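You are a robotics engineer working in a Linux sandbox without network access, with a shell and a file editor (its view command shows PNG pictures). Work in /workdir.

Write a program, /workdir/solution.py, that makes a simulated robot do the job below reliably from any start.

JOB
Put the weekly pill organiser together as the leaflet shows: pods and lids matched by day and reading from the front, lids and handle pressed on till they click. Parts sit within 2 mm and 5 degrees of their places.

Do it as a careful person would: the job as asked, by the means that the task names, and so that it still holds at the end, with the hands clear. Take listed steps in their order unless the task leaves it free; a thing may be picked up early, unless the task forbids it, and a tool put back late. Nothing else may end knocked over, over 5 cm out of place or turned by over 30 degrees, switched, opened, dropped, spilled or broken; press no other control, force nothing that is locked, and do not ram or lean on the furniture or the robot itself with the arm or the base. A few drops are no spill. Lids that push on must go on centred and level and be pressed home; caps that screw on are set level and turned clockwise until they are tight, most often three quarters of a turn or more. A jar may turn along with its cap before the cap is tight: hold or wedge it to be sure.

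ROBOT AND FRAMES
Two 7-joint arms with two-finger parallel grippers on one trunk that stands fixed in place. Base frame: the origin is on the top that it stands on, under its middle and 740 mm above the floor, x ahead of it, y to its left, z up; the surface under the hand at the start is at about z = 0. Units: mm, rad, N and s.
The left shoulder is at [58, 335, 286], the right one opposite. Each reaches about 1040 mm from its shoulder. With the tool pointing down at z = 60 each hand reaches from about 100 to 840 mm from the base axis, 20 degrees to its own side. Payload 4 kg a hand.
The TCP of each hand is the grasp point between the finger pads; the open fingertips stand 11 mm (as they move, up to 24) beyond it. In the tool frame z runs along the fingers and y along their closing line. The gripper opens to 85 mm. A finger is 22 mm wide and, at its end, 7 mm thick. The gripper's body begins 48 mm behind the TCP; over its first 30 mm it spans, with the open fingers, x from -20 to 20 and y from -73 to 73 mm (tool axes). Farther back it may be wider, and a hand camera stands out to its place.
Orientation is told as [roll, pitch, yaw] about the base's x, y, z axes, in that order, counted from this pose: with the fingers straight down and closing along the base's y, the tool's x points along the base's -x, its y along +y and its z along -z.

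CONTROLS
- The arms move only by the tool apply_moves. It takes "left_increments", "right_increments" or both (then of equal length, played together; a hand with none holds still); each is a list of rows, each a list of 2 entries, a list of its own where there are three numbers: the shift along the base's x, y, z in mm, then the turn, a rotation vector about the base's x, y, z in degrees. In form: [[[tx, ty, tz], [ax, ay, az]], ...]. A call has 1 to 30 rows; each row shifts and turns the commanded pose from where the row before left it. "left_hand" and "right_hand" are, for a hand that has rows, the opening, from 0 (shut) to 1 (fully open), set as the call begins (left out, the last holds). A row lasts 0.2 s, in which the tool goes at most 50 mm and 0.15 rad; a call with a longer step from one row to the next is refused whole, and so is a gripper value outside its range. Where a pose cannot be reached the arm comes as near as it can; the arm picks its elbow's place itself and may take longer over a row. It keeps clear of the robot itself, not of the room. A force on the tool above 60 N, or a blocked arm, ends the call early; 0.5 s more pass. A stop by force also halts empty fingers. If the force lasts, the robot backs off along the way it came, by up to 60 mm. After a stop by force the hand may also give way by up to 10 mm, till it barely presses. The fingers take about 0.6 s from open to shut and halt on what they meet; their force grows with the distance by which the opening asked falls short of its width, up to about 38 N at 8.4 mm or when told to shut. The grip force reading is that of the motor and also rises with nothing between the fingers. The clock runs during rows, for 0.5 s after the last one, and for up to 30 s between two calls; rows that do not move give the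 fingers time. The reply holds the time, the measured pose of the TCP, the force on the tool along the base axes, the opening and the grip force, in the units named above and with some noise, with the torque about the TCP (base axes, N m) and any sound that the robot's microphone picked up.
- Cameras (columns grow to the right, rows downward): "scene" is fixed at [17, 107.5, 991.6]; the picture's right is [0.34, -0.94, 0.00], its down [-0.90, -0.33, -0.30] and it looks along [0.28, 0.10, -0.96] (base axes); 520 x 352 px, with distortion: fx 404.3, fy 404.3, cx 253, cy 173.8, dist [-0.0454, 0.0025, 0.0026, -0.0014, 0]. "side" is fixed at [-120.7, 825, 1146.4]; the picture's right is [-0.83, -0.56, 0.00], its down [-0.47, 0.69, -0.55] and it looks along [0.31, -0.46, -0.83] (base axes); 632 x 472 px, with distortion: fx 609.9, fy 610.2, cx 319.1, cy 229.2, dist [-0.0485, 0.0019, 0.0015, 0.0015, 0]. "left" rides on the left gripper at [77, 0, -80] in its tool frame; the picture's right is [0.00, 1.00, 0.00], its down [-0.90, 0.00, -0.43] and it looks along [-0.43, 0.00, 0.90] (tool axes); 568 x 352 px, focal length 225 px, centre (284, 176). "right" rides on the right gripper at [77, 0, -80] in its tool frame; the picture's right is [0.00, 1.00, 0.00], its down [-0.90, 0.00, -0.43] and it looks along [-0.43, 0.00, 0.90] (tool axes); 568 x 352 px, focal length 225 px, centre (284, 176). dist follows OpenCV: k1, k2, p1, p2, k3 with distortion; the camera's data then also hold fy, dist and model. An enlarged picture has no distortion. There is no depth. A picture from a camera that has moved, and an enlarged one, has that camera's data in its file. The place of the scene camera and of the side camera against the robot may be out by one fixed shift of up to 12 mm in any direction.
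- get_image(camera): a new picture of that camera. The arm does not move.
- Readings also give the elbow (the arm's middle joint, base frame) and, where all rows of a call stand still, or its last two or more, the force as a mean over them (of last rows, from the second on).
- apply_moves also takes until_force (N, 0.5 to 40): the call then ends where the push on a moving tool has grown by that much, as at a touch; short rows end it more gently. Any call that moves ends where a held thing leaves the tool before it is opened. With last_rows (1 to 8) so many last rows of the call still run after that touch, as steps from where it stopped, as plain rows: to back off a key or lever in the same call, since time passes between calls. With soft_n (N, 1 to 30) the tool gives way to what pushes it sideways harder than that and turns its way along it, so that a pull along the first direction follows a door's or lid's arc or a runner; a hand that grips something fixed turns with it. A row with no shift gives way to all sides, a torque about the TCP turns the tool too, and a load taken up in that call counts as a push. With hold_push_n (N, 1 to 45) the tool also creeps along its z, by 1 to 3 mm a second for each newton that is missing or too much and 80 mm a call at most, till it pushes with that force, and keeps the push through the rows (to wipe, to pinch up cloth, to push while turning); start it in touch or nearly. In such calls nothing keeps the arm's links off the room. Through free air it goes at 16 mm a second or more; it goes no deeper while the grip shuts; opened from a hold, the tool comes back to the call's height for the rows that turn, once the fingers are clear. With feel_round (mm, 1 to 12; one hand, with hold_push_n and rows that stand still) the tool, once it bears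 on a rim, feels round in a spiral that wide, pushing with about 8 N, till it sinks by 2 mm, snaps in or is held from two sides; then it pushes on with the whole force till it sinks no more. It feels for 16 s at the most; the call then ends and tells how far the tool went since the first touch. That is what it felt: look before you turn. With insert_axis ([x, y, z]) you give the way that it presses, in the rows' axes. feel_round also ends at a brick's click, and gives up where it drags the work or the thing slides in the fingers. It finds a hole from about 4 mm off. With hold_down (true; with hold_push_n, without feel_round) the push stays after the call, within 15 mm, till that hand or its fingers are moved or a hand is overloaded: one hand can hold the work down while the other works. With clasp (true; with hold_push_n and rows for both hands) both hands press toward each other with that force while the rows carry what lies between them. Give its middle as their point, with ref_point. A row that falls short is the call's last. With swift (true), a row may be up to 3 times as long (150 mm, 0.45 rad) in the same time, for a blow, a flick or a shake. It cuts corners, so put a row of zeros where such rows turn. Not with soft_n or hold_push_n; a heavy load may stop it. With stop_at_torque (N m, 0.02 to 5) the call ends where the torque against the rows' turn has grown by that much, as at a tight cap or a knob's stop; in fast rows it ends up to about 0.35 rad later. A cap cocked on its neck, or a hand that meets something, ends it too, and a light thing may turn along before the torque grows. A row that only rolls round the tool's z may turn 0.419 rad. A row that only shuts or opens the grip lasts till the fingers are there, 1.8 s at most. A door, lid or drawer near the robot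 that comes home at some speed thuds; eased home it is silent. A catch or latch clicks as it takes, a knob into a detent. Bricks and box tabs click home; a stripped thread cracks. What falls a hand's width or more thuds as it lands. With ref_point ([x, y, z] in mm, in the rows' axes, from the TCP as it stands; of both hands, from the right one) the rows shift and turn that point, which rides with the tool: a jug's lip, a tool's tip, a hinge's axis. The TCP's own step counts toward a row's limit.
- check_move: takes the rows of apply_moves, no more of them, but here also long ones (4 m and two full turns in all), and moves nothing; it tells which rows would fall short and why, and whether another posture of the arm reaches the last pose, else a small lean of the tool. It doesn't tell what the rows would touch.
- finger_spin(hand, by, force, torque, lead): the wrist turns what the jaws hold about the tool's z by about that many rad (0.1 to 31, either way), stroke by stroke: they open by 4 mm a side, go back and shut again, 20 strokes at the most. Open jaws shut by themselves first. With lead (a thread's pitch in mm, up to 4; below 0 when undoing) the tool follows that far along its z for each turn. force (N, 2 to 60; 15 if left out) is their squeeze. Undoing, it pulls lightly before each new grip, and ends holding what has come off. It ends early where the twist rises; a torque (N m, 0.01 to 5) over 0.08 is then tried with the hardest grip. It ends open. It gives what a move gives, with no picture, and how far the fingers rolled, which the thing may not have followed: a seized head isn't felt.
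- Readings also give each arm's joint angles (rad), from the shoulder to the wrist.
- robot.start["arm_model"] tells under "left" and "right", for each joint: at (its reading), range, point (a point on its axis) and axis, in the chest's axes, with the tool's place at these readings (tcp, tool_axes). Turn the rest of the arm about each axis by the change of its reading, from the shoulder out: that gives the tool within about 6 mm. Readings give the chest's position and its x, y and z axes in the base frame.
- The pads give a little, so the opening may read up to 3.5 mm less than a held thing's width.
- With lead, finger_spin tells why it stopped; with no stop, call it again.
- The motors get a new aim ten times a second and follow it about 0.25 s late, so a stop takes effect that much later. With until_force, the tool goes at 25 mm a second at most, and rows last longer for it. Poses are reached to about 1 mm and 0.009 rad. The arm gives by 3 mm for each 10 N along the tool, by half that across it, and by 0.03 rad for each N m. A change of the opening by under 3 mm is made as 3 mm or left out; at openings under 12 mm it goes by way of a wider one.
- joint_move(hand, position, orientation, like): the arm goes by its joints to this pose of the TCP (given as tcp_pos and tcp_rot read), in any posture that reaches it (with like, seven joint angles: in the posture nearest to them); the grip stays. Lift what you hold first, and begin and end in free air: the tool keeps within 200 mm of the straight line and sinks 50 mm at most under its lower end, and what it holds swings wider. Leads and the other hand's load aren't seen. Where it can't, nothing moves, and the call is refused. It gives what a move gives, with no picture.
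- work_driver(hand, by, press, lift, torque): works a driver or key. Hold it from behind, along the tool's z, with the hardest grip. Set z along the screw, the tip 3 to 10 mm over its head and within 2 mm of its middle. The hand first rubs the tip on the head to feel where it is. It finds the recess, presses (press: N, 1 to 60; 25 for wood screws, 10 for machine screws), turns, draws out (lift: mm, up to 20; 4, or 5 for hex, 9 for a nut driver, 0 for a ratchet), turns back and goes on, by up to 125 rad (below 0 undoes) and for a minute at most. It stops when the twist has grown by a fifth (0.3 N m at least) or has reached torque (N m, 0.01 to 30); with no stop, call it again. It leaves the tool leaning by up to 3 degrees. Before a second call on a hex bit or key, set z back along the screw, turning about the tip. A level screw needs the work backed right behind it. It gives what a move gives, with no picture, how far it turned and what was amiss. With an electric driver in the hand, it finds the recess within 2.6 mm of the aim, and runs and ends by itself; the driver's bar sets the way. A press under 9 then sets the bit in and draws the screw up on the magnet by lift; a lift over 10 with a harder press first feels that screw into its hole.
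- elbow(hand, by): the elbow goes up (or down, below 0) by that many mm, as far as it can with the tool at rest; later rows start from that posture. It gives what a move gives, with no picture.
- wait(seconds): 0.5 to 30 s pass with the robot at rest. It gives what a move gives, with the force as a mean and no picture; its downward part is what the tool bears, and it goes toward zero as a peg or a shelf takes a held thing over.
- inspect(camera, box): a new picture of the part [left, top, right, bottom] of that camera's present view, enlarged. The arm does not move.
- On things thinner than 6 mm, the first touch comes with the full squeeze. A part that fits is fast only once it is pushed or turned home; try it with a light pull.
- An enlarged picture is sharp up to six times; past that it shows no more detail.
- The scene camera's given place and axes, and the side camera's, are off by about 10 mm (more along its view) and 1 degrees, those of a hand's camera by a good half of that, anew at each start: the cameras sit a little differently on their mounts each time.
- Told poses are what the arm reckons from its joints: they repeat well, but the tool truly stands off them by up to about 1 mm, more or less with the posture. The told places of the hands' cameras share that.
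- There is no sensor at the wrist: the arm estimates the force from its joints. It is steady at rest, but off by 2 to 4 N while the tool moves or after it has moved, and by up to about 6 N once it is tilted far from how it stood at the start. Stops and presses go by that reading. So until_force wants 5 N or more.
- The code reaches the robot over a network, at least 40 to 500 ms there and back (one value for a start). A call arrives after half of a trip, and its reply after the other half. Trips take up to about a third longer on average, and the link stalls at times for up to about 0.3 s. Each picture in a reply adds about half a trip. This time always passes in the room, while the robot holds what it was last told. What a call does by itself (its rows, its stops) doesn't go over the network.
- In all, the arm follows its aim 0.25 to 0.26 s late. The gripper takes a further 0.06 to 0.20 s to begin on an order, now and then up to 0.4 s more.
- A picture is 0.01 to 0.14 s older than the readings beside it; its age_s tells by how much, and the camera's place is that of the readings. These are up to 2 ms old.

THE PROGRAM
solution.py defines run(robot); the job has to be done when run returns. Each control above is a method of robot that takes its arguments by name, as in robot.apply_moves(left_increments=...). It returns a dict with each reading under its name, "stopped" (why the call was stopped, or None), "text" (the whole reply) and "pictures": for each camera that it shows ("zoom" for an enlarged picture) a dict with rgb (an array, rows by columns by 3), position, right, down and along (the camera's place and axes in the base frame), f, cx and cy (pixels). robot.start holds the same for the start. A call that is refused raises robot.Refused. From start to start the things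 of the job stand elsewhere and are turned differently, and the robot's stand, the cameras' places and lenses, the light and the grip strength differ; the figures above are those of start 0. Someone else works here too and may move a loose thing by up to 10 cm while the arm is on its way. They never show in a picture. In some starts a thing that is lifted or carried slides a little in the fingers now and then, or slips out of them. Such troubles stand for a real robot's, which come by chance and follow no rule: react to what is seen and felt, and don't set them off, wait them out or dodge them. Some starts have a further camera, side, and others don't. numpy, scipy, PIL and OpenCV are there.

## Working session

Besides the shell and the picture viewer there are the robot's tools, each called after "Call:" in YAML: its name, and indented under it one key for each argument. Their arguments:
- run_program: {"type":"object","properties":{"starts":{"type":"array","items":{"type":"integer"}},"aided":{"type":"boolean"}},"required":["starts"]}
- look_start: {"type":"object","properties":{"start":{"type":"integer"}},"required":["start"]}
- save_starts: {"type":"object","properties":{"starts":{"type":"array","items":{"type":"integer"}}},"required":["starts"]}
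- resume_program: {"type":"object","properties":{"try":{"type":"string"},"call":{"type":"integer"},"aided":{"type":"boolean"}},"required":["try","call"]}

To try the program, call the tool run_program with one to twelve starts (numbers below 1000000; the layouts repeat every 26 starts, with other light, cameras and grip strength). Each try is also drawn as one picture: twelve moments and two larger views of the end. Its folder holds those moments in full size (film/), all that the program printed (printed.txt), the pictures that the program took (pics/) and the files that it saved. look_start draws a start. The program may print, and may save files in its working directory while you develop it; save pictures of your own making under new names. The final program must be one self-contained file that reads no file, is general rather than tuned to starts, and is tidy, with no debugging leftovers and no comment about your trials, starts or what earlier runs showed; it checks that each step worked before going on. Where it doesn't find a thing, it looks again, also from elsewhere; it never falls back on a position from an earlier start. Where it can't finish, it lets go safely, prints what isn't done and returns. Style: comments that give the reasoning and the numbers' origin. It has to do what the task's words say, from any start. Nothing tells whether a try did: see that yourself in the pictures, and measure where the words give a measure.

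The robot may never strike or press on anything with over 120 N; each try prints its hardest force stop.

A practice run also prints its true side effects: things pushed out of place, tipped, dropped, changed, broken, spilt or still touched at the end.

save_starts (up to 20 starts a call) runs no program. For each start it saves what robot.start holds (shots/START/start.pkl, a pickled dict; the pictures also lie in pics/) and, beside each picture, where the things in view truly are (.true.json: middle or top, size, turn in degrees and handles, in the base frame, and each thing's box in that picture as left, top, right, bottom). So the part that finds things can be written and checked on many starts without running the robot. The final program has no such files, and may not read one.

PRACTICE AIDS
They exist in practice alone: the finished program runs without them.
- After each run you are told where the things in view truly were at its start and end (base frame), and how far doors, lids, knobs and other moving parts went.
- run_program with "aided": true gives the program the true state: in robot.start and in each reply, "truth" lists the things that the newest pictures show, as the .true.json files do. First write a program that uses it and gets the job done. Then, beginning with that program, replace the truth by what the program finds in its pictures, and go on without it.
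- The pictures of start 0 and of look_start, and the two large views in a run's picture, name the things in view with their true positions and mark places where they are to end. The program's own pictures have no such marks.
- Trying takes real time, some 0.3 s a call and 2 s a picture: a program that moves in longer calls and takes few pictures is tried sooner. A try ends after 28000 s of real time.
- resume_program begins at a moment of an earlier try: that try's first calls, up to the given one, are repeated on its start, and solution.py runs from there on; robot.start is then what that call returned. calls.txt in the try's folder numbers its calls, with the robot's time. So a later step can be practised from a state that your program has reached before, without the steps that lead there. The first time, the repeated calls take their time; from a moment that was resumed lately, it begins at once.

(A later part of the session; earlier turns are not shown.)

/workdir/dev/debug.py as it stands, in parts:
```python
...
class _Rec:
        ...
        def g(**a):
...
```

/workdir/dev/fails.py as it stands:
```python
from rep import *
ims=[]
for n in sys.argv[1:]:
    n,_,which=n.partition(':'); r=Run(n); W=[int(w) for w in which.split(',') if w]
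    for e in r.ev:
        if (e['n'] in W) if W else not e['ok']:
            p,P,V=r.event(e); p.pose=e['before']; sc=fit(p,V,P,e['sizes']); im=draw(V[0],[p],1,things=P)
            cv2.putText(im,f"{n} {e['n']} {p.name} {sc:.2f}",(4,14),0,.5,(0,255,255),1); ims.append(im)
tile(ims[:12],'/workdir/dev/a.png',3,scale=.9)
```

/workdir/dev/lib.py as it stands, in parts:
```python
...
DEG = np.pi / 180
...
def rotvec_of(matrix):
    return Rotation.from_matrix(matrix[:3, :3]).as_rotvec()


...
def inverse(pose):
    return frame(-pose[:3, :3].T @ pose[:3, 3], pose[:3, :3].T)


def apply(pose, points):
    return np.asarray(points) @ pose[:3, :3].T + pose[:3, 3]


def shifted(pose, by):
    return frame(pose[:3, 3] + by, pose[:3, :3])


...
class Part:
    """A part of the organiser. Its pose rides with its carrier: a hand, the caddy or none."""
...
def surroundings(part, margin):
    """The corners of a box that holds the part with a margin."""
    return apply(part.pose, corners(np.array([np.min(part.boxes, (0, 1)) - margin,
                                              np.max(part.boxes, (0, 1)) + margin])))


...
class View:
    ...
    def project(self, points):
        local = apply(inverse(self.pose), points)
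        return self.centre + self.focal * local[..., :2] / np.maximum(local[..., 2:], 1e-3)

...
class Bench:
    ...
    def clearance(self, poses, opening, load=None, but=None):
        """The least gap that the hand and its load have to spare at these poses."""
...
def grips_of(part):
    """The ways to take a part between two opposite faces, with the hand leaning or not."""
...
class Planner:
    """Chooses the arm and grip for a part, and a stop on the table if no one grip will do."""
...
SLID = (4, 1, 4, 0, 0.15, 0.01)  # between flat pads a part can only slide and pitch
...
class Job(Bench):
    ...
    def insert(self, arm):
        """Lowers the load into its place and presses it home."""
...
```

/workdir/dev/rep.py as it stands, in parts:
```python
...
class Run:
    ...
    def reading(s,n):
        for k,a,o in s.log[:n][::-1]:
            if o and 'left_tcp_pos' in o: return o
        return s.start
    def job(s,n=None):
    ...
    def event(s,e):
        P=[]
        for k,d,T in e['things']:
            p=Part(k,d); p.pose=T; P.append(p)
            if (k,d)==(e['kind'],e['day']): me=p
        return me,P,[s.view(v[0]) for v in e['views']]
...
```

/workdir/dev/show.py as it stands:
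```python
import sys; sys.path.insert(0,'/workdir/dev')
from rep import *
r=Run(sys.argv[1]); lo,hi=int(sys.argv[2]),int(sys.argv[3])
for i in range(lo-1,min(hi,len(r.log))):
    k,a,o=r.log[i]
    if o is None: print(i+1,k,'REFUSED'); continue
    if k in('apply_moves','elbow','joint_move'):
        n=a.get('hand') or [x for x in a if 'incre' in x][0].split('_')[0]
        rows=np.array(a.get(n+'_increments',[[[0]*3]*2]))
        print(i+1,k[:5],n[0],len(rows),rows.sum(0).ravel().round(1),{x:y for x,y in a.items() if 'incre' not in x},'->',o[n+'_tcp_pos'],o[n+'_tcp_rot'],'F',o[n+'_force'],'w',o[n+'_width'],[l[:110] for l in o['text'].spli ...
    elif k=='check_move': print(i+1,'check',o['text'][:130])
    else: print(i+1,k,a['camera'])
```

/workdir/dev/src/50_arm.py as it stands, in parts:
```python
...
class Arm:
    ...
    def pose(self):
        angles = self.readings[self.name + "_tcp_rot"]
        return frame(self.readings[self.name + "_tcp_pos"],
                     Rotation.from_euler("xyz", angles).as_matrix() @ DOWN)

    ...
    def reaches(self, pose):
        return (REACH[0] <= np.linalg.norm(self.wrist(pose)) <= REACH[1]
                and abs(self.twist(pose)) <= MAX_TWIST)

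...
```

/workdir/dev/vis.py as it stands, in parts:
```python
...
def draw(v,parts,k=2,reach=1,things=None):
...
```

Call:
run_program:
  starts: [0,3,8,21]

```text
start 0: the program ran to its end; ended at 1021 s after 790 calls; force stops 0; side effects: none; picture: runs/011_start0/film.png
truly, at the start (base frame, mm): pill caddy middle [202.0, 222.0, 9.0], turned -87.0 degrees; red day pod middle [161.0, 487.0, 14.0], turned -11.0 degrees; orange day pod middle [497.0, 470.0, 14.0], turned -89.0 degrees; yellow day pod middle [232.0, 412.0, 14.0], turned -87.0 degrees; green day pod middle [275.0, 478.0, 14.0], turned -70.0 degrees; blue day pod middle [293.0, 551.0, 14.0], turned -70.0 degrees; purple day pod middle [340.0, 407.0, 14.0], turned -90.0 degrees; pink day pod middle [350.0, 473.0, 14.0], turned -75.0 degrees; red pod lid middle [324.0, -116.0, 7.0], turned -126.0 degrees; orange pod lid middle [415.0, 53.0, 7.0], turned -102.0 degrees; yellow pod lid middle [168.0, -5.0, 7.0], turned -68.0 degrees; green pod lid middle [338.0, -8.0, 7.0], turned -58.0 degrees; blue pod lid middle [494.0, -59.0, 7.0], turned -16.0 degrees; purple pod lid middle [489.0, 24.0, 7.0], turned -97.0 degrees; pink pod lid middle [251.0, -102.0, 7.0], turned -97.0 degrees; caddy handle middle [353.0, 234.0, 32.0], turned 111.0 degrees
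truly, at the end (base frame, mm): pill caddy middle [194.0, 223.0, 9.0], turned -86.0 degrees; red day pod middle [194.0, 332.0, 19.0], turned -87.0 degrees; orange day pod middle [196.0, 296.0, 19.0], turned -86.0 degrees; yellow day pod middle [199.0, 260.0, 19.0], turned -86.0 degrees; green day pod middle [201.0, 224.0, 19.0], turned -86.0 degrees; blue day pod middle [203.0, 188.0, 19.0], turned -86.0 degrees; purple day pod middle [205.0, 152.0, 19.0], turned -86.0 degrees; pink day pod middle [208.0, 116.0, 19.0], turned -86.0 degrees; red pod lid middle [194.0, 332.0, 35.0], turned -87.0 degrees; orange pod lid middle [196.0, 296.0, 35.0], turned -86.0 degrees; yellow pod lid middle [295.0, -250.0, 7.0], turned 34.0 degrees; green pod lid middle [338.0, -8.0, 7.0], turned -58.0 degrees; blue pod lid middle [494.0, -59.0, 7.0], turned -16.0 degrees; purple pod lid middle [489.0, 24.0, 7.0], turned -97.0 degrees; pink pod lid middle [251.0, -102.0, 7.0], turned -97.0 degrees; caddy handle middle [353.0, 234.0, 32.0], turned 111.0 degrees

start 3: the program ran to its end; ended at 306 s after 192 calls; force stops 0; side effects: none; picture: runs/011_start3/film.png
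truly, at the start (base frame, mm): pill caddy middle [173.0, 118.0, 9.0], turned -4.0 degrees; red day pod middle [177.0, 358.0, 14.0], turned -79.0 degrees; orange day pod middle [443.0, 361.0, 14.0], turned -71.0 degrees; yellow day pod middle [71.0, 227.0, 14.0], turned -95.0 degrees; green day pod middle [274.0, 402.0, 14.0], turned 146.0 degrees; blue day pod middle [352.0, 392.0, 14.0], turned -86.0 degrees; purple day pod middle [315.0, 238.0, 14.0], turned -95.0 degrees; pink day pod middle [311.0, 293.0, 14.0], turned -82.0 degrees; red pod lid middle [289.0, -213.0, 7.0], turned -85.0 degrees; orange pod lid middle [262.0, -31.0, 7.0], turned -110.0 degrees; yellow pod lid middle [119.0, -38.0, 7.0], turned -118.0 degrees; green pod lid middle [345.0, -48.0, 7.0], turned -119.0 degrees; blue pod lid middle [351.0, -117.0, 7.0], turned -84.0 degrees; purple pod lid middle [429.0, -187.0, 7.0], turned -125.0 degrees; pink pod lid middle [140.0, -210.0, 7.0], turned -57.0 degrees; caddy handle middle [411.0, 77.0, 32.0], turned -93.0 degrees
truly, at the end (base frame, mm): pill caddy middle [172.0, 118.0, 9.0], turned -4.0 degrees; red day pod middle [64.0, 131.0, 19.0], turned -4.0 degrees; orange day pod middle [100.0, 129.0, 19.0], turned -4.0 degrees; yellow day pod middle [71.0, 227.0, 14.0], turned -95.0 degrees; green day pod middle [274.0, 402.0, 14.0], turned 146.0 degrees; blue day pod middle [352.0, 392.0, 14.0], turned -86.0 degrees; purple day pod middle [315.0, 238.0, 14.0], turned -95.0 degrees; pink day pod middle [311.0, 293.0, 14.0], turned -82.0 degrees; red pod lid middle [289.0, -213.0, 7.0], turned -85.0 degrees; orange pod lid middle [262.0, -31.0, 7.0], turned -110.0 degrees; yellow pod lid middle [119.0, -38.0, 7.0], turned -118.0 degrees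; green pod lid middle [345.0, -48.0, 7.0], turned -119.0 degrees; blue pod lid middle [351.0, -117.0, 7.0], turned -84.0 degrees; purple pod lid middle [429.0, -187.0, 7.0], turned -125.0 degrees; pink pod lid middle [140.0, -210.0, 7.0], turned -57.0 degrees; caddy handle middle [411.0, 77.0, 32.0], turned -93.0 degrees

start 8: the program ran to its end; ended at 670 s after 533 calls; force stops 0; side effects: none; picture: runs/011_start8/film.png
truly, at the start (base frame, mm): pill caddy middle [224.0, 12.0, 9.0], turned -49.0 degrees; red day pod middle [188.0, 286.0, 14.0], turned -66.0 degrees; orange day pod middle [489.0, 300.0, 14.0], turned -88.0 degrees; yellow day pod middle [209.0, 218.0, 14.0], turned -108.0 degrees; green day pod middle [281.0, 285.0, 14.0], turned -131.0 degrees; blue day pod middle [374.0, 283.0, 14.0], turned -110.0 degrees; purple day pod middle [328.0, 205.0, 14.0], turned -84.0 degrees; pink day pod middle [444.0, 212.0, 14.0], turned -107.0 degrees; red pod lid middle [312.0, -293.0, 7.0], turned -101.0 degrees; orange pod lid middle [472.0, -181.0, 7.0], turned -103.0 degrees; yellow pod lid middle [119.0, -172.0, 7.0], turned -91.0 degrees; green pod lid middle [249.0, -191.0, 7.0], turned -124.0 degrees; blue pod lid middle [487.0, -267.0, 7.0], turned -67.0 degrees; purple pod lid middle [369.0, -204.0, 7.0], turned -107.0 degrees; pink pod lid middle [220.0, -276.0, 7.0], turned -48.0 degrees; caddy handle middle [433.0, 30.0, 32.0], turned -84.0 degrees
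truly, at the end (base frame, mm): pill caddy middle [225.0, 11.0, 9.0], turned -49.0 degrees; red day pod middle [158.0, 96.0, 19.0], turned -49.0 degrees; orange day pod middle [182.0, 68.0, 19.0], turned -49.0 degrees; yellow day pod middle [206.0, 41.0, 19.0], turned -49.0 degrees; green day pod middle [229.0, 14.0, 19.0], turned -49.0 degrees; blue day pod middle [253.0, -12.0, 19.0], turned -48.0 degrees; purple day pod middle [277.0, -39.0, 19.0], turned -49.0 degrees; pink day pod middle [301.0, -67.0, 19.0], turned -49.0 degrees; red pod lid middle [158.0, 96.0, 35.0], turned -49.0 degrees; orange pod lid middle [182.0, 68.0, 35.0], turned -48.0 degrees; yellow pod lid middle [206.0, 41.0, 35.0], turned -49.0 degrees; green pod lid middle [229.0, 14.0, 35.0], turned -49.0 degrees; blue pod lid middle [253.0, -12.0, 35.0], turned -48.0 degrees; purple pod lid middle [277.0, -39.0, 35.0], turned -49.0 degrees; pink pod lid middle [301.0, -67.0, 35.0], turned -49.0 degrees; caddy handle middle [229.0, 15.0, 37.0], turned 131.0 degrees

start 21: the program ran to its end; ended at 438 s after 329 calls; force stops 0; side effects: none; picture: runs/011_start21/film.png
truly, at the start (base frame, mm): pill caddy middle [305.0, 111.0, 9.0], turned 79.0 degrees; red day pod middle [168.0, 322.0, 14.0], turned -98.0 degrees; orange day pod middle [483.0, 381.0, 14.0], turned 93.0 degrees; yellow day pod middle [193.0, 255.0, 14.0], turned -72.0 degrees; green day pod middle [337.0, 398.0, 14.0], turned -106.0 degrees; blue day pod middle [486.0, 287.0, 14.0], turned -3.0 degrees; purple day pod middle [316.0, 316.0, 14.0], turned -68.0 degrees; pink day pod middle [425.0, 296.0, 14.0], turned -97.0 degrees; red pod lid middle [323.0, -212.0, 7.0], turned -161.0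 degrees; orange pod lid middle [423.0, -103.0, 7.0], turned -18.0 degrees; yellow pod lid middle [193.0, -40.0, 7.0], turned -125.0 degrees; green pod lid middle [315.0, -106.0, 7.0], turned -105.0 degrees; blue pod lid middle [429.0, -229.0, 7.0], turned -94.0 degrees; purple pod lid middle [400.0, -166.0, 7.0], turned -90.0 degrees; pink pod lid middle [169.0, -155.0, 7.0], turned -119.0 degrees; caddy handle middle [460.0, 98.0, 32.0], turned -98.0 degrees
truly, at the end (base frame, mm): pill caddy middle [304.0, 109.0, 9.0], turned 79.0 degrees; red day pod middle [277.0, 4.0, 19.0], turned 79.0 degrees; orange day pod middle [285.0, 40.0, 19.0], turned 79.0 degrees; yellow day pod middle [291.0, 75.0, 19.0], turned 79.0 degrees; green day pod middle [299.0, 110.0, 19.0], turned 79.0 degrees; blue day pod middle [486.0, 287.0, 14.0], turned -3.0 degrees; purple day pod middle [316.0, 316.0, 14.0], turned -68.0 degrees; pink day pod middle [425.0, 296.0, 14.0], turned -97.0 degrees; red pod lid middle [323.0, -212.0, 7.0], turned -161.0 degrees; orange pod lid middle [423.0, -103.0, 7.0], turned -18.0 degrees; yellow pod lid middle [193.0, -40.0, 7.0], turned -125.0 degrees; green pod lid middle [315.0, -106.0, 7.0], turned -105.0 degrees; blue pod lid middle [429.0, -229.0, 7.0], turned -94.0 degrees; purple pod lid middle [400.0, -166.0, 7.0], turned -90.0 degrees; pink pod lid middle [169.0, -155.0, 7.0], turned -119.0 degrees; caddy handle middle [460.0, 98.0, 32.0], turned -98.0 degrees
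```

```bash
cd /workdir; grep -v '^$' runs/011_start8/printed.txt | tail -22 | cut -c1-130; echo; grep -v '^$' runs/011_start0/printed.txt | sed -n '/^SUN pod/,$p' | cut -c1-170; for s in 3 21; do echo; grep -v '^$' runs/011_start$s/printed.txt | grep -v seated | tail -12| cut -c1-170; done
```

```text
   seated THU lid [-0.46 -0.41 -1.29] [ 0.6  0.4 -0.5]
FRI lid right 50.0 0 False 533.4
   touch FRI lid 1.25 [-0.    1.02]
   pressed -0.25 1 [-3.6, -4.8, 26.3]
   seated FRI lid [-0.    0.36  0.13] [0.1 1.3 0.9]
SAT lid right 50.0 0 False 563.5
   touch SAT lid 0.86 [-0.05  0.59]
   pressed -0.54 1 [-4.8, -4.0, 26.6]
   seated SAT lid [-0.47  0.53  0.04] [0.2 0.5 0.2]
SUN lid left 50.0 0 False 597.2
   track 494 SUN lid SLID True [-1.37 -1.01 -2.34] [-0.    1.28 -0.27]
   touch SUN lid -0.72 [-0.07 -0.37]
   pressed -2.52 1 [-3.8, 7.6, 27.1]
   seated SUN lid [ 0.06  0.3  -0.78] [-0.1 -0.6  0.2]
handle left 20.0 0 False 626.4
   track 518 handle SLID True [-0.02 -0.71 -5.96] [-0.   -0.67 -0.1 ]
   touch handle 5.92 [-0.55  0.71]
  ! 525 stopped in row 8 (left hand): it sank and bears again, or is held from two sides; the commanded pose is now the measured o
   felt -4.18 [-1.13  0.4 ]
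   pressed -5.38 1 [-1.6, 7.4, 35.8]
   seated handle [-2.56  0.26 -3.69] [0.2 0.5 0. ]
END {'check_move': 117, 'apply_moves': 287, 'get_image': 73, 'elbow': 9, 'inspect': 47} cpu 42

SUN pod left 50.0 0 False 471.1
   touch SUN pod 0.25 [ 0.39 -0.37]
   seated SUN pod [0.33 0.37 0.22] [ 0.5 -0.2 -0. ]
MON lid right 50.0 0 False 510.0
   touch MON lid 1.13 [ 0.34 -0.59]
   pressed -0.57 1 [-2.4, -10.9, 27.4]
   seated MON lid [-0.37 -0.18 -0.37] [0.2 1.7 0.2]
TUE lid right 50.0 0 False 544.7
   touch TUE lid 3.87 [ 1.11 -0.19]
   felt 0.77 [ 2.09 -8.45]
   pressed -0.33 1 [-1.2, -12.9, 29.0]
   track 396 caddy  False [0. 0. 0.] [0. 0. 0.]
   seated TUE lid [-4.05 -7.9   3.63] [ 0.2 -1.8  0.7]
WED lid right 50.0 0 False 593.3
   track 413 caddy  False [0. 0. 0.] [0. 0. 0.]
WED lid: the caddy is nowhere to be seen
WED lid right 50.0 0 False 691.7
  ! 484 heard: thud
   track 487 WED lid  False [ 0. -0. -0.] [0. 0. 0.]
WED lid: it is no longer where it was
   track 491 WED lid SLID False [ 0. -0.  0.] [ 0.  0. -0.]
WED lid right 50.0 12 False 714.2
   track 517 WED lid SLID True [ 3.36 -0.   -4.81] [ 0.   -9.02 -0.22]
   track 517 caddy  False [0. 0. 0.] [0. 0. 0.]
WED lid: the caddy is nowhere to be seen
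WED lid right 50.0 0 False 814.7
  ! 589 heard: thud
   track 592 WED lid  False [-0. -0.  0.] [-0.  0.  0.]
WED lid: it is no longer where it was
   track 596 WED lid SLID False [-0.  0. -0.] [-0.  0. -0.]
WED lid right 50.0 24 [210.   0.] 852.5
   track 645 WED lid SLID True [-2.96 -1.17  1.44] [ 0.    1.91 -0.  ]
WED lid right 50.0 0 False 875.1
   track 664 caddy  False [0. 0. 0.] [0. 0. 0.]
WED lid: the caddy is nowhere to be seen
WED lid right 50.0 0 False 969.8
  ! 735 heard: thud
   track 738 WED lid  False [ 0. -0.  0.] [ 0. -0. -0.]
WED lid: it is no longer where it was
   track 742 WED lid SLID False [ 0. -0.  0.] [-0.  0. -0.]
   track 754 WED lid  False [0. 0. 0.] [0. 0. 0.]
   track 760 WED lid  False [0. 0. 0.] [0. 0. 0.]
   track 766 WED lid  False [0. 0. 0.] [0. 0. 0.]
   track 772 WED lid  False [0. 0. 0.] [0. 0. 0.]
   track 778 WED lid  False [0. 0. 0.] [0. 0. 0.]
   track 784 WED lid  False [0. 0. 0.] [0. 0. 0.]
WED lid: its print can't be read
Not finished: the WED lid could not be put in
END {'check_move': 250, 'apply_moves': 353, 'get_image': 136, 'elbow': 3, 'inspect': 48} cpu 65

MON pod right 32.0 0 [180.  15.] 169.9
MON pod right 50.0 0 False 196.4
   track 118 MON pod SLID True [-1.55 -0.83  0.55] [0.   0.31 0.13]
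   touch MON pod 0.28 [-0.12  0.06]
TUE pod right 50.0 24 False 228.4
   track 141 TUE pod SLID True [-2.23 -0.49 -0.22] [ 0.    0.29 -0.11]
   touch TUE pod 10.48 [4.2  0.81]
  ! 145 stopped in row 8 (right hand): it sank and bears again, or is held from two sides; the commanded pose is now the measured one
   felt -0.32 [0.52 0.16]
WED pod: no grip is free
Not finished: the WED pod could not be put in
END {'check_move': 74, 'apply_moves': 77, 'get_image': 29, 'elbow': 4, 'inspect': 8} cpu 41

THU pod left 50.0 0 False 311.0
   track 219 THU pod  False [ 0.  0. -0.] [0. 0. 0.]
THU pod: it is no longer where it was
THU pod left 50.0 0 False 324.9
  ! 245 left hand out of reach, approached as far as the arm can: row 3 (row 3: joint 1, 7 at its end (1 is at the shoulder); short by 12.0 mm and 0.0 rad)
THU pod: the left hand fell 20 mm short
THU pod right 50.0 0 False 376.4
   track 278 THU pod SLID True [ 1.98  1.64 -0.37] [ 0.   -1.29 -0.03]
   touch THU pod -0.06 [-0.33  0.27]
FRI pod: no grip is free
Not finished: the FRI pod could not be put in
END {'check_move': 122, 'apply_moves': 142, 'get_image': 40, 'elbow': 7, 'inspect': 18} cpu 45
```

```bash
cd /workdir/dev; python3 show.py 011_start0 389 394 | cut -c1-330; cat > /tmp/q.py <<'E'
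import sys; sys.path.insert(0,'/workdir/dev')
from rep import *
r=Run('011_start0'); print([r.log[i][2]['t'] for i in range(387,393) if 't' in r.log[i][2]])
for name in ('010_start5','010_start17','011_start0','011_start3','011_start8','011_start21'):
    r=Run(name); out={}
    for e in r.ev:
        if e['sizes']==SLID and e['ok']:
            m=Part(e['kind'],e['day']).middle; T=e['views'][0][3][0]
            d=T[:3,:3].T@(apply(e['after'],m)-apply(e['before'],m)); p=(T[:3,:3].T@rotvec_of(e['after']@inverse(e['before'])))[1]/DEG
            out.setdefault(r.log[e['n']-1][1].get('camera','?')[0],[]).append(e['kind'][0]+'%.1f,%.1f,%.1f/%.1f'%(*d,p))
    for k,v in out.items(): print(name,k,' '.join(v))
E
python3 /tmp/q.py
```

```text
389 apply r 3 [ 0.   0.  -6.9  0.   0.   0. ] {'until_force': 7} -> [203.5, 296.2, 60.0] [-0.004, 0.005, -1.51] F [-0.4, 1.4, 3.1] w 50.0 ['stopped in row 3 (right hand): the force on the tool changed by as much as was asked; the commanded pose now l']
390 apply r 8 [0. 0. 0. 0. 0. 0.] {'hold_push_n': 10, 'insert_axis': [0, 0, -1], 'feel_round': 3} -> [195.2, 296.7, 56.9] [0.0, -0.001, -1.506] F [-0.6, -4.6, 9.3] w 50.0 ['the right tool went since the first touch: [-8.3, 0.8, -2.6]']
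391 apply r 8 [0. 0. 0. 0. 0. 0.] {'hold_push_n': 28, 'insert_axis': [0, 0, -1]} -> [195.6, 297.0, 55.8] [-0.002, -0.003, -1.508] F [-1.2, -12.9, 29.0] w 50.0 ['heard: snap']
392 apply r 1 [0. 0. 0. 0. 0. 0.] {'right_hand': 0.7058823529411765} -> [195.6, 296.3, 56.0] [-0.002, -0.002, -1.508] F [-0.1, 1.9, 1.0] w 60.1 []
393 apply r 2 [ 0.  0. 40.  0.  0.  0.] {} -> [194.6, 298.1, 77.6] [-0.002, 0.002, -1.508] F [-1.8, 1.2, 1.1] w 60.1 []
394 apply r 2 [ 1.  -1.1 18.2 -0.3 -0.   0. ] {} -> [195.1, 297.1, 96.4] [0.0, -0.004, -1.508] F [-1.1, 0.4, 0.4] w 60.1 []
[565.4, 567.0, 579.6, 581.9, 584.0, 585.2]
010_start5 r p-0.5,-0.1,-0.3/1.0 p0.0,1.0,0.5/1.2 p-0.5,0.9,-0.3/1.1 p-0.6,1.4,-0.2/1.3 p0.5,0.9,0.0/0.8 l0.1,1.0,1.8/-0.3 l0.0,0.7,-0.4/-0.2
010_start5 l p1.2,-0.5,-0.3/0.3 p-0.3,-0.8,0.4/0.4
010_start17 r p0.3,-0.4,-0.7/0.0 p-0.0,-0.4,0.0/0.2 p0.5,-0.2,3.1/0.2 p0.5,-0.4,-0.1/1.3 p1.1,-0.1,1.9/0.2 p0.5,-0.5,-0.6/0.4 p0.9,-0.2,-0.1/0.4 l-0.5,-0.5,-0.1/0.5 l0.2,-0.6,-0.5/1.4
010_start17 l p0.3,-0.6,-0.4/0.7
011_start0 l p0.3,0.1,-0.4/-0.0 p0.6,-0.2,-0.1/0.0 p-0.0,0.1,-0.8/-0.0 p0.2,-0.4,-0.2/0.1 p-0.4,-0.4,-0.4/1.6 p0.6,-0.2,-0.2/0.6
011_start0 r p0.7,-0.1,-0.6/1.2 p0.7,-0.1,2.5/5.4 p0.5,-0.1,-0.4/-4.4 p-0.2,-0.1,0.8/0.6 p0.3,0.3,-0.7/0.6 p0.7,-0.1,0.1/0.1 l0.1,0.1,0.8/0.1 l-0.4,0.3,-0.4/0.4 l-0.4,-0.1,-0.4/1.0 l-2.3,-0.0,5.4/-9.0 l2.1,-1.2,-2.5/1.9 l0.7,0.3,-0.5/0.3
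011_start3 r p0.3,-0.4,-0.2/0.0 p1.6,-0.8,-0.6/0.3 p1.9,-0.5,1.1/0.3
011_start8 r p-0.5,0.4,0.1/0.5 p0.3,-0.6,-0.4/0.1 p0.6,-0.8,-0.1/1.2 p0.4,-0.7,-0.4/1.3 p0.7,-0.4,0.2/1.3 p0.4,-0.6,2.1/-0.1 l-0.0,-0.7,0.1/-0.0 l-0.5,-0.7,0.5/-0.6
011_start8 l p-0.3,0.4,0.7/1.1 l0.2,0.7,1.3/1.3 l0.1,0.4,0.3/1.7 l0.1,0.5,4.8/0.1 l-1.7,0.0,3.3/-0.8 l-0.2,0.3,0.3/-0.5 l0.3,0.4,0.2/-0.1 l1.0,0.1,-1.4/-0.3 l-1.1,0.4,2.8/0.1 l-1.4,1.0,2.3/-1.3 h-0.0,0.7,6.0/0.7 h-0.0,-0.3,-0.3/-0.3
011_start21 r p3.0,-1.2,-0.1/0.0 p0.9,-1.5,0.2/1.1 p-1.0,-1.6,0.3/1.7 p1.1,-2.0,-0.3/0.8 p2.0,-1.6,0.4/1.3
011_start21 l p0.7,-0.5,-0.7/4.8 p0.6,-0.3,-0.2/0.0 p-0.4,0.1,-0.4/1.9
```

```bash
cd /workdir; grep -h -A1 'SLID True' runs/010_start17/printed.txt runs/011_start8/printed.txt runs/011_start21/printed.txt | grep -v '^--' | cut -c1-100 | head -30; cd dev; cat > held.py <<'E'
import sys; sys.path.insert(0,'/workdir/dev')
from rep import *
ims=[]
for arg in sys.argv[1:]:
    name,ns=arg.split(':'); r=Run(name)
    for n in map(int,ns.split(',')):
        e=[e for e in r.ev if e['n']==n and e['sizes'][4]>0.1][0]
        me,P,V=r.event(e); v=V[-1]
        for T in (e['before'],e['after']):
            me.pose=T; im=draw(v,[me],1,1,P); q=v.project(surroundings(me,4)); lo=np.clip(q.min(0),0,v.size).astype(int); hi=np.clip(q.max(0),0,v.size).astype(int)
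            ims.append(cv2.resize(im[lo[1]:hi[1],lo[0]:hi[0]],(380,280),interpolation=cv2.INTER_CUBIC))
while len(ims)%4: ims.append(ims[0]*0)
cv2.imwrite('/workdir/dev/a.png',np.vstack([np.hstack(ims[k:k+4]) for k in range(0,len(ims),4)]))
E
```

```text
   track 173 WED pod SLID True [-0.53 -0.21 -3.06] [0.   0.21 0.06]
   touch WED pod 0.87 [0.71 0.57]
   track 220 FRI pod SLID True [-1.08 -0.11 -1.92] [-0.    0.2  -0.16]
   touch FRI pod -0.12 [-0.06 -0.26]
   track 252 SUN pod SLID True [-0.37 -0.62 -2.11] [ 0.   -0.05 -0.03]
   touch SUN pod 10.35 [-0.51  0.42]
   track 280 MON lid SLID True [ 0.23 -0.71 -1.25] [ 0.   -1.34  0.36]
   touch MON lid 0.45 [0.66 0.57]
   track 332 WED lid SLID True [ 0.14 -0.53 -4.78] [ 0.   -0.06 -0.18]
   touch WED lid 1.27 [0.69 1.04]
   track 358 THU lid SLID True [-1.66 -0.01 -3.27] [-0.    0.77 -0.02]
   touch THU lid 2.16 [0.07 1.53]
   track 388 THU lid SLID True [ 0.95 -0.12  1.44] [-0.    0.34 -0.04]
THU lid left 50.0 0 False 497.9
   track 410 THU lid SLID True [-1.11 -0.37 -2.75] [-0.   -0.14  0.12]
   touch THU lid 1.24 [0.53 0.12]
   track 494 SUN lid SLID True [-1.37 -1.01 -2.34] [-0.    1.28 -0.27]
   touch SUN lid -0.72 [-0.07 -0.37]
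   track 518 handle SLID True [-0.02 -0.71 -5.96] [-0.   -0.67 -0.1 ]
   touch handle 5.92 [-0.55  0.71]
   track 100 MON pod SLID True [-1.19  2.94 -0.53] [ 0.    0.17 -0.29]
MON pod right 50.0 0 False 171.3
   track 118 MON pod SLID True [ 0.92  1.48 -0.25] [ 0.   -1.14  0.08]
   touch MON pod -0.15 [ 0.15 -0.79]
   track 149 TUE pod SLID True [-0.66 -0.48  0.65] [ 0.    4.82 -0.12]
TUE pod right 50.0 0 False 241.7
   track 177 TUE pod SLID True [-1.04  1.58 -0.32] [ 0.   -1.67  0.04]
   touch TUE pod 10.56 [0.77 0.49]
   track 202 WED pod SLID True [1.13 2.01 0.29] [-0.   -0.82 -0.05]
   touch WED pod 0.32 [-0.65 -0.51]
```

```bash
cd /workdir; grep -v '^$' runs/011_start8/printed.txt | sed -n '/^WED lid/,/^FRI lid/p' | cut -c1-200; cd dev; python3 held.py 011_start8:332,494,518,358
```

```text
WED lid left 50.0 0 False 416.4
   track 332 WED lid SLID True [ 0.14 -0.53 -4.78] [ 0.   -0.06 -0.18]
   touch WED lid 1.27 [0.69 1.04]
   pressed -0.43 1 [-2.8, 3.5, 29.4]
   seated WED lid [ 0.68 -0.19  0.18] [-0.1  0.6  0.3]
THU lid left 50.0 0 False 442.3
   track 358 THU lid SLID True [-1.66 -0.01 -3.27] [-0.    0.77 -0.02]
   touch THU lid 2.16 [0.07 1.53]
   pressed 1.36 0 [-0.8, 4.1, 27.9]
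   touch THU lid 1.5 [0.15 0.45]
   pressed 0.8 0 [-2.2, 6.5, 30.4]
   touch THU lid 1.28 [-0.02  0.23]
   pressed 0.58 0 [-1.3, 7.6, 28.8]
THU lid: it doesn't go in
   track 388 THU lid SLID True [ 0.95 -0.12  1.44] [-0.    0.34 -0.04]
THU lid left 50.0 0 False 497.9
   track 410 THU lid SLID True [-1.11 -0.37 -2.75] [-0.   -0.14  0.12]
   touch THU lid 1.24 [0.53 0.12]
   pressed -2.16 1 [-1.9, 6.4, 29.2]
   seated THU lid [-0.46 -0.41 -1.29] [ 0.6  0.4 -0.5]
FRI lid right 50.0 0 False 533.4
```

View /workdir/dev/a.png

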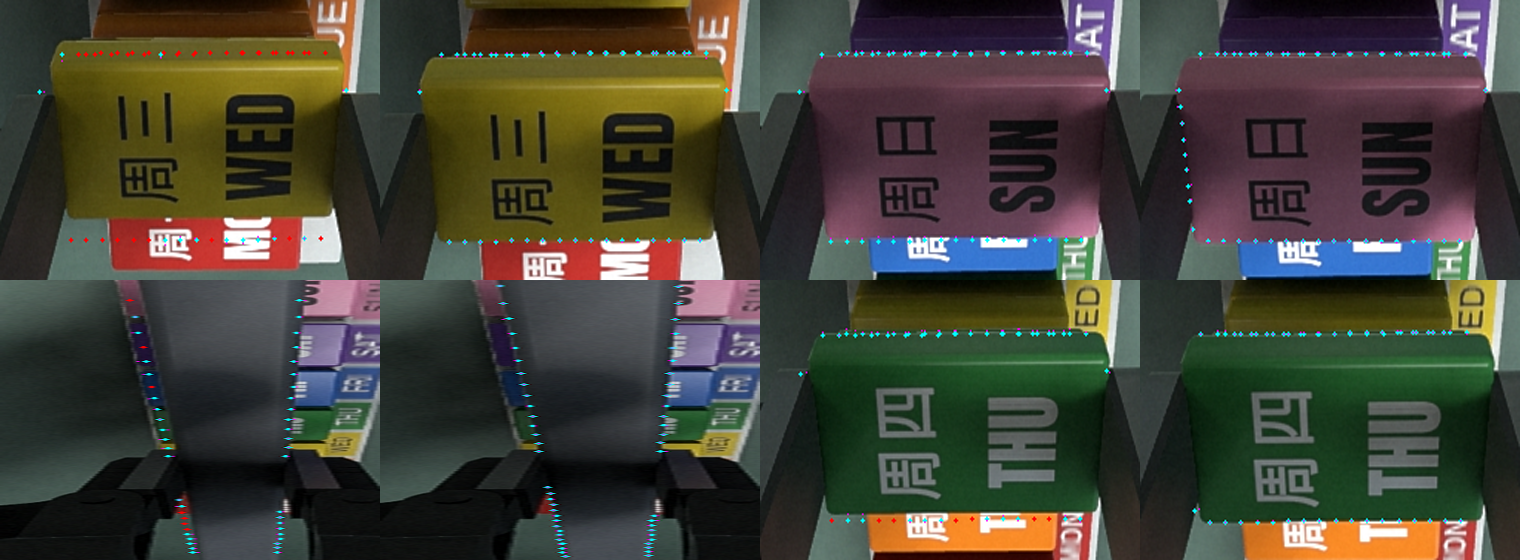

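```bash
cd /workdir/dev; cat > /tmp/q.py <<'E'
import sys; sys.path.insert(0,'/workdir/dev')
from rep import *
import collections
r=Run('011_start21')
for i,(k,a,o) in enumerate(r.log[:250]):
    if k in('apply_moves','elbow') and (a.get('hand')=='left' or len(a.get('left_increments',[]))>7): print(i+1,k[:5],np.round(o['left_tcp_pos']),np.round(o['left_tcp_rot'],1),np.round(o['left_joint angles'],1),np.round(o['left_elbow']))
for name in ('011_start21','011_start3'):
  r=Run(name); n=[e['n'] for e in r.ev][-1]; print(name,n)
  c=collections.Counter(); ex={}
  for i,(k,a,o) in enumerate(r.log):
    if k=='check_move' and o and i>=n:
        t=re.sub(r'-?\d+(\.\d+)?(, )?','',o['text']); c[t]+=1; ex.setdefault(t,(i+1,len(list(a.values())[0]),o['text']))
  for t,m in c.most_common(7): print(m,ex[t][:2],repr(ex[t][2][:250]))
  j=r.job(n); p=j.parts[4 if '21' in name else 2]; P=Planner(j,p)
  for a in j.arms:
    print(a.name,[(int(g.width),g.lean,a.reaches(p.pose@g.tool),round(j.clearance([shifted(p.pose@g.tool,Z*h) for h in (0,15,40)],g.width+10,but=p),1)) for g in grips_of(p) if a.reaches(p.pose@g.tool)].__repr__().replace('np.float64','').replace('np.True_, ','').replace(' ',''))
E
python3 /tmp/q.py; python3 fails.py 011_start21:219
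```

```text
4 apply [250. 501. 330.] [-0.   0.  -2.4] [ 0.1 -0.2  0.7  1.9  0.1  1.4 -0.2] [-18. 346. 699.]
7 apply [550. 400. 330.] [-0.  0. -3.] [ 0.2  0.5  0.6  1.2 -0.3  1.5  0.2] [253. 297. 658.]
10 apply [550. 100. 330.] [-0.   0.   2.7] [ 0.6  0.6  0.4  1.  -0.2  1.6  0.1] [250. 199. 638.]
13 apply [250. 150. 330.] [0.  0.  2.4] [ 0.9 -0.1  0.2  1.9  0.   1.4 -0. ] [ 36. 372. 704.]
16 apply [100. 700. 330.] [ 0.  -0.  -1.7] [ 0.6 -0.5  1.5  1.6  0.5  1.5 -0.6] [-103.  462.  651.]
17 elbow [100. 700. 330.] [ 0.  -0.  -1.7] [ 0.8 -0.2  2.1  1.6  0.2  1.4 -0.2] [  3. 407. 696.]
46 apply [331.  56. 189.] [ 0.   0.  -1.6] [ 1.5  1.4  2.2  1.9 -1.2  2.1 -1. ] [ 86. -84. 358.]
47 elbow [331.  55. 190.] [ 0.   0.  -1.6] [ 1.2  0.3  0.5  1.9 -0.2  1.  -2.2] [122. 202. 682.]
50 apply [280. 106. 141.] [-0.   0.   3.1] [ 0.9  0.3  0.1  2.2 -0.   0.7 -0.7] [135. 247. 691.]
53 apply [330. 155. 190.] [0.  0.  1.6] [ 0.4  0.2 -0.1  2.1  0.   0.9  1. ] [134. 301. 699.]
60 apply [282. 106.  75.] [ 0.   0.  -3.1] [ 1.1  0.4  0.4  2.3 -0.3  0.5 -0.4] [155. 173. 664.]
63 apply [331.  56.  75.] [ 0.   0.  -1.6] [ 1.4  0.6  0.8  2.1 -0.7  0.7 -1.7] [123.  81. 619.]
64 elbow [331.  56.  75.] [ 0.   0.  -1.6] [ 1.1  0.6  0.4  2.  -0.4  0.6 -2. ] [170. 135. 642.]
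67 apply [100. 701. 329.] [-0.  -0.  -1.7] [ 0.7 -0.7  1.3  1.6  0.7  1.7 -0.8] [-147.  510.  605.]
68 elbow [100. 701. 329.] [-0.   0.  -1.7] [ 0.8 -0.2  2.1  1.6  0.2  1.4 -0.2] [  9. 405. 697.]
134 apply [482. 380. 115.] [ 0.  -0.   1.6] [ 2.3 -0.8  2.   1.9  0.8  1.   0.9] [268. 542. 584.]
148 apply [420. 194.  77.] [-0.   0.   3.1] [ 2.9 -0.7  2.4  2.1  0.7  0.7 -1. ] [311. 373. 621.]
162 apply [102. 699. 330.] [-0.   0.  -1.7] [ 1.2 -0.2  2.6  1.6  0.1  1.4 -0. ] [ 51. 394. 702.]
218 apply [334. 399.  77.] [-0.  -0.  -1.9] [ 2.3 -0.5  2.5  2.4  0.6  0.5 -1.6] [199. 449. 665.]
226 apply [328. 385. 171.] [-0.  0. -1.] [ 2.  -0.2  2.2  2.3  0.2  0.8 -2.1] [105. 386. 701.]
234 apply [389. 409.  86.] [0.  0.  1.6] [ 2.  -1.   1.7  2.2  1.2  1.2  0.6] [220. 650. 508.]
242 apply [298. 112.  84.] [-0.   0.  -1.8] [ 3.1 -0.7  2.   2.2  0.9  0.8 -3.1] [328. 337. 610.]
248 apply [405. 120.  77.] [0.  0.  2.6] [ 2.9 -1.1  1.7  2.   1.2  1.2 -1.1] [422. 422. 480.]
011_start21 287
31 (288, 21) 'every row is in reach'
left [(50,24,(-5.8)),(32,0,(-26.5)),(32,12,(-21.3)),(32,12,(-26.6)),(32,24,(-17.1)),(32,24,(-27.7)),(32,35,(-5.2)),(32,35,(-27.9)),(32,45,(-4.0)),(32,45,(-29.2)),(50,0,(-43.5)),(50,12,(-18.9)),(50,12,(-64.0)),(50,24,(-81.7)),(50,35,(-93.4)),(50,45,(-93.8)),(32,0,(-26.5)),(32,12,(-26.6)),(32,12,(-21.3)),(32,24,(-27.7)),(32,24,(-17.1)),(32,35,(-27.9)),(32,35,(-5.2)),(32,45,(-29.2)),(32,45,(-4.0))]
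right [(50,24,(-5.8)),(50,35,(-5.1)),(50,45,(-5.4)),(32,12,(-26.6)),(32,24,(-27.7)),(32,35,(-27.9)),(32,45,(-29.2)),(50,24,(-5.8)),(50,35,(-5.1)),(50,45,(-5.4)),(32,12,(-26.6)),(32,24,(-27.7)),(32,35,(-27.9)),(32,45,(-29.2))]
011_start3 152
30 (153, 6) 'every row is in reach'
left [(50,35,(-9.2)),(50,45,(-25.9)),(32,45,(-1.2))]
right [(50,24,(25.3)),(50,35,(-9.2)),(50,45,(-25.9)),(32,0,(-28.0)),(32,12,(-28.0)),(32,12,(-25.3)),(32,24,(-28.0)),(32,24,(-17.9)),(32,35,(-62.3)),(32,35,(-9.4)),(32,45,(-98.4)),(32,45,(-1.2)),(50,0,(-52.5)),(50,12,(-36.9)),(50,12,(-52.5)),(50,24,(-14.0)),(50,24,(-53.6)),(32,0,(-28.0)),(32,12,(-25.3)),(32,12,(-28.0)),(32,24,(-17.9)),(32,24,(-28.0)),(32,35,(-9.4)),(32,35,(-62.3)),(32,45,(-1.2)),(32,45,(-98.4))]
```

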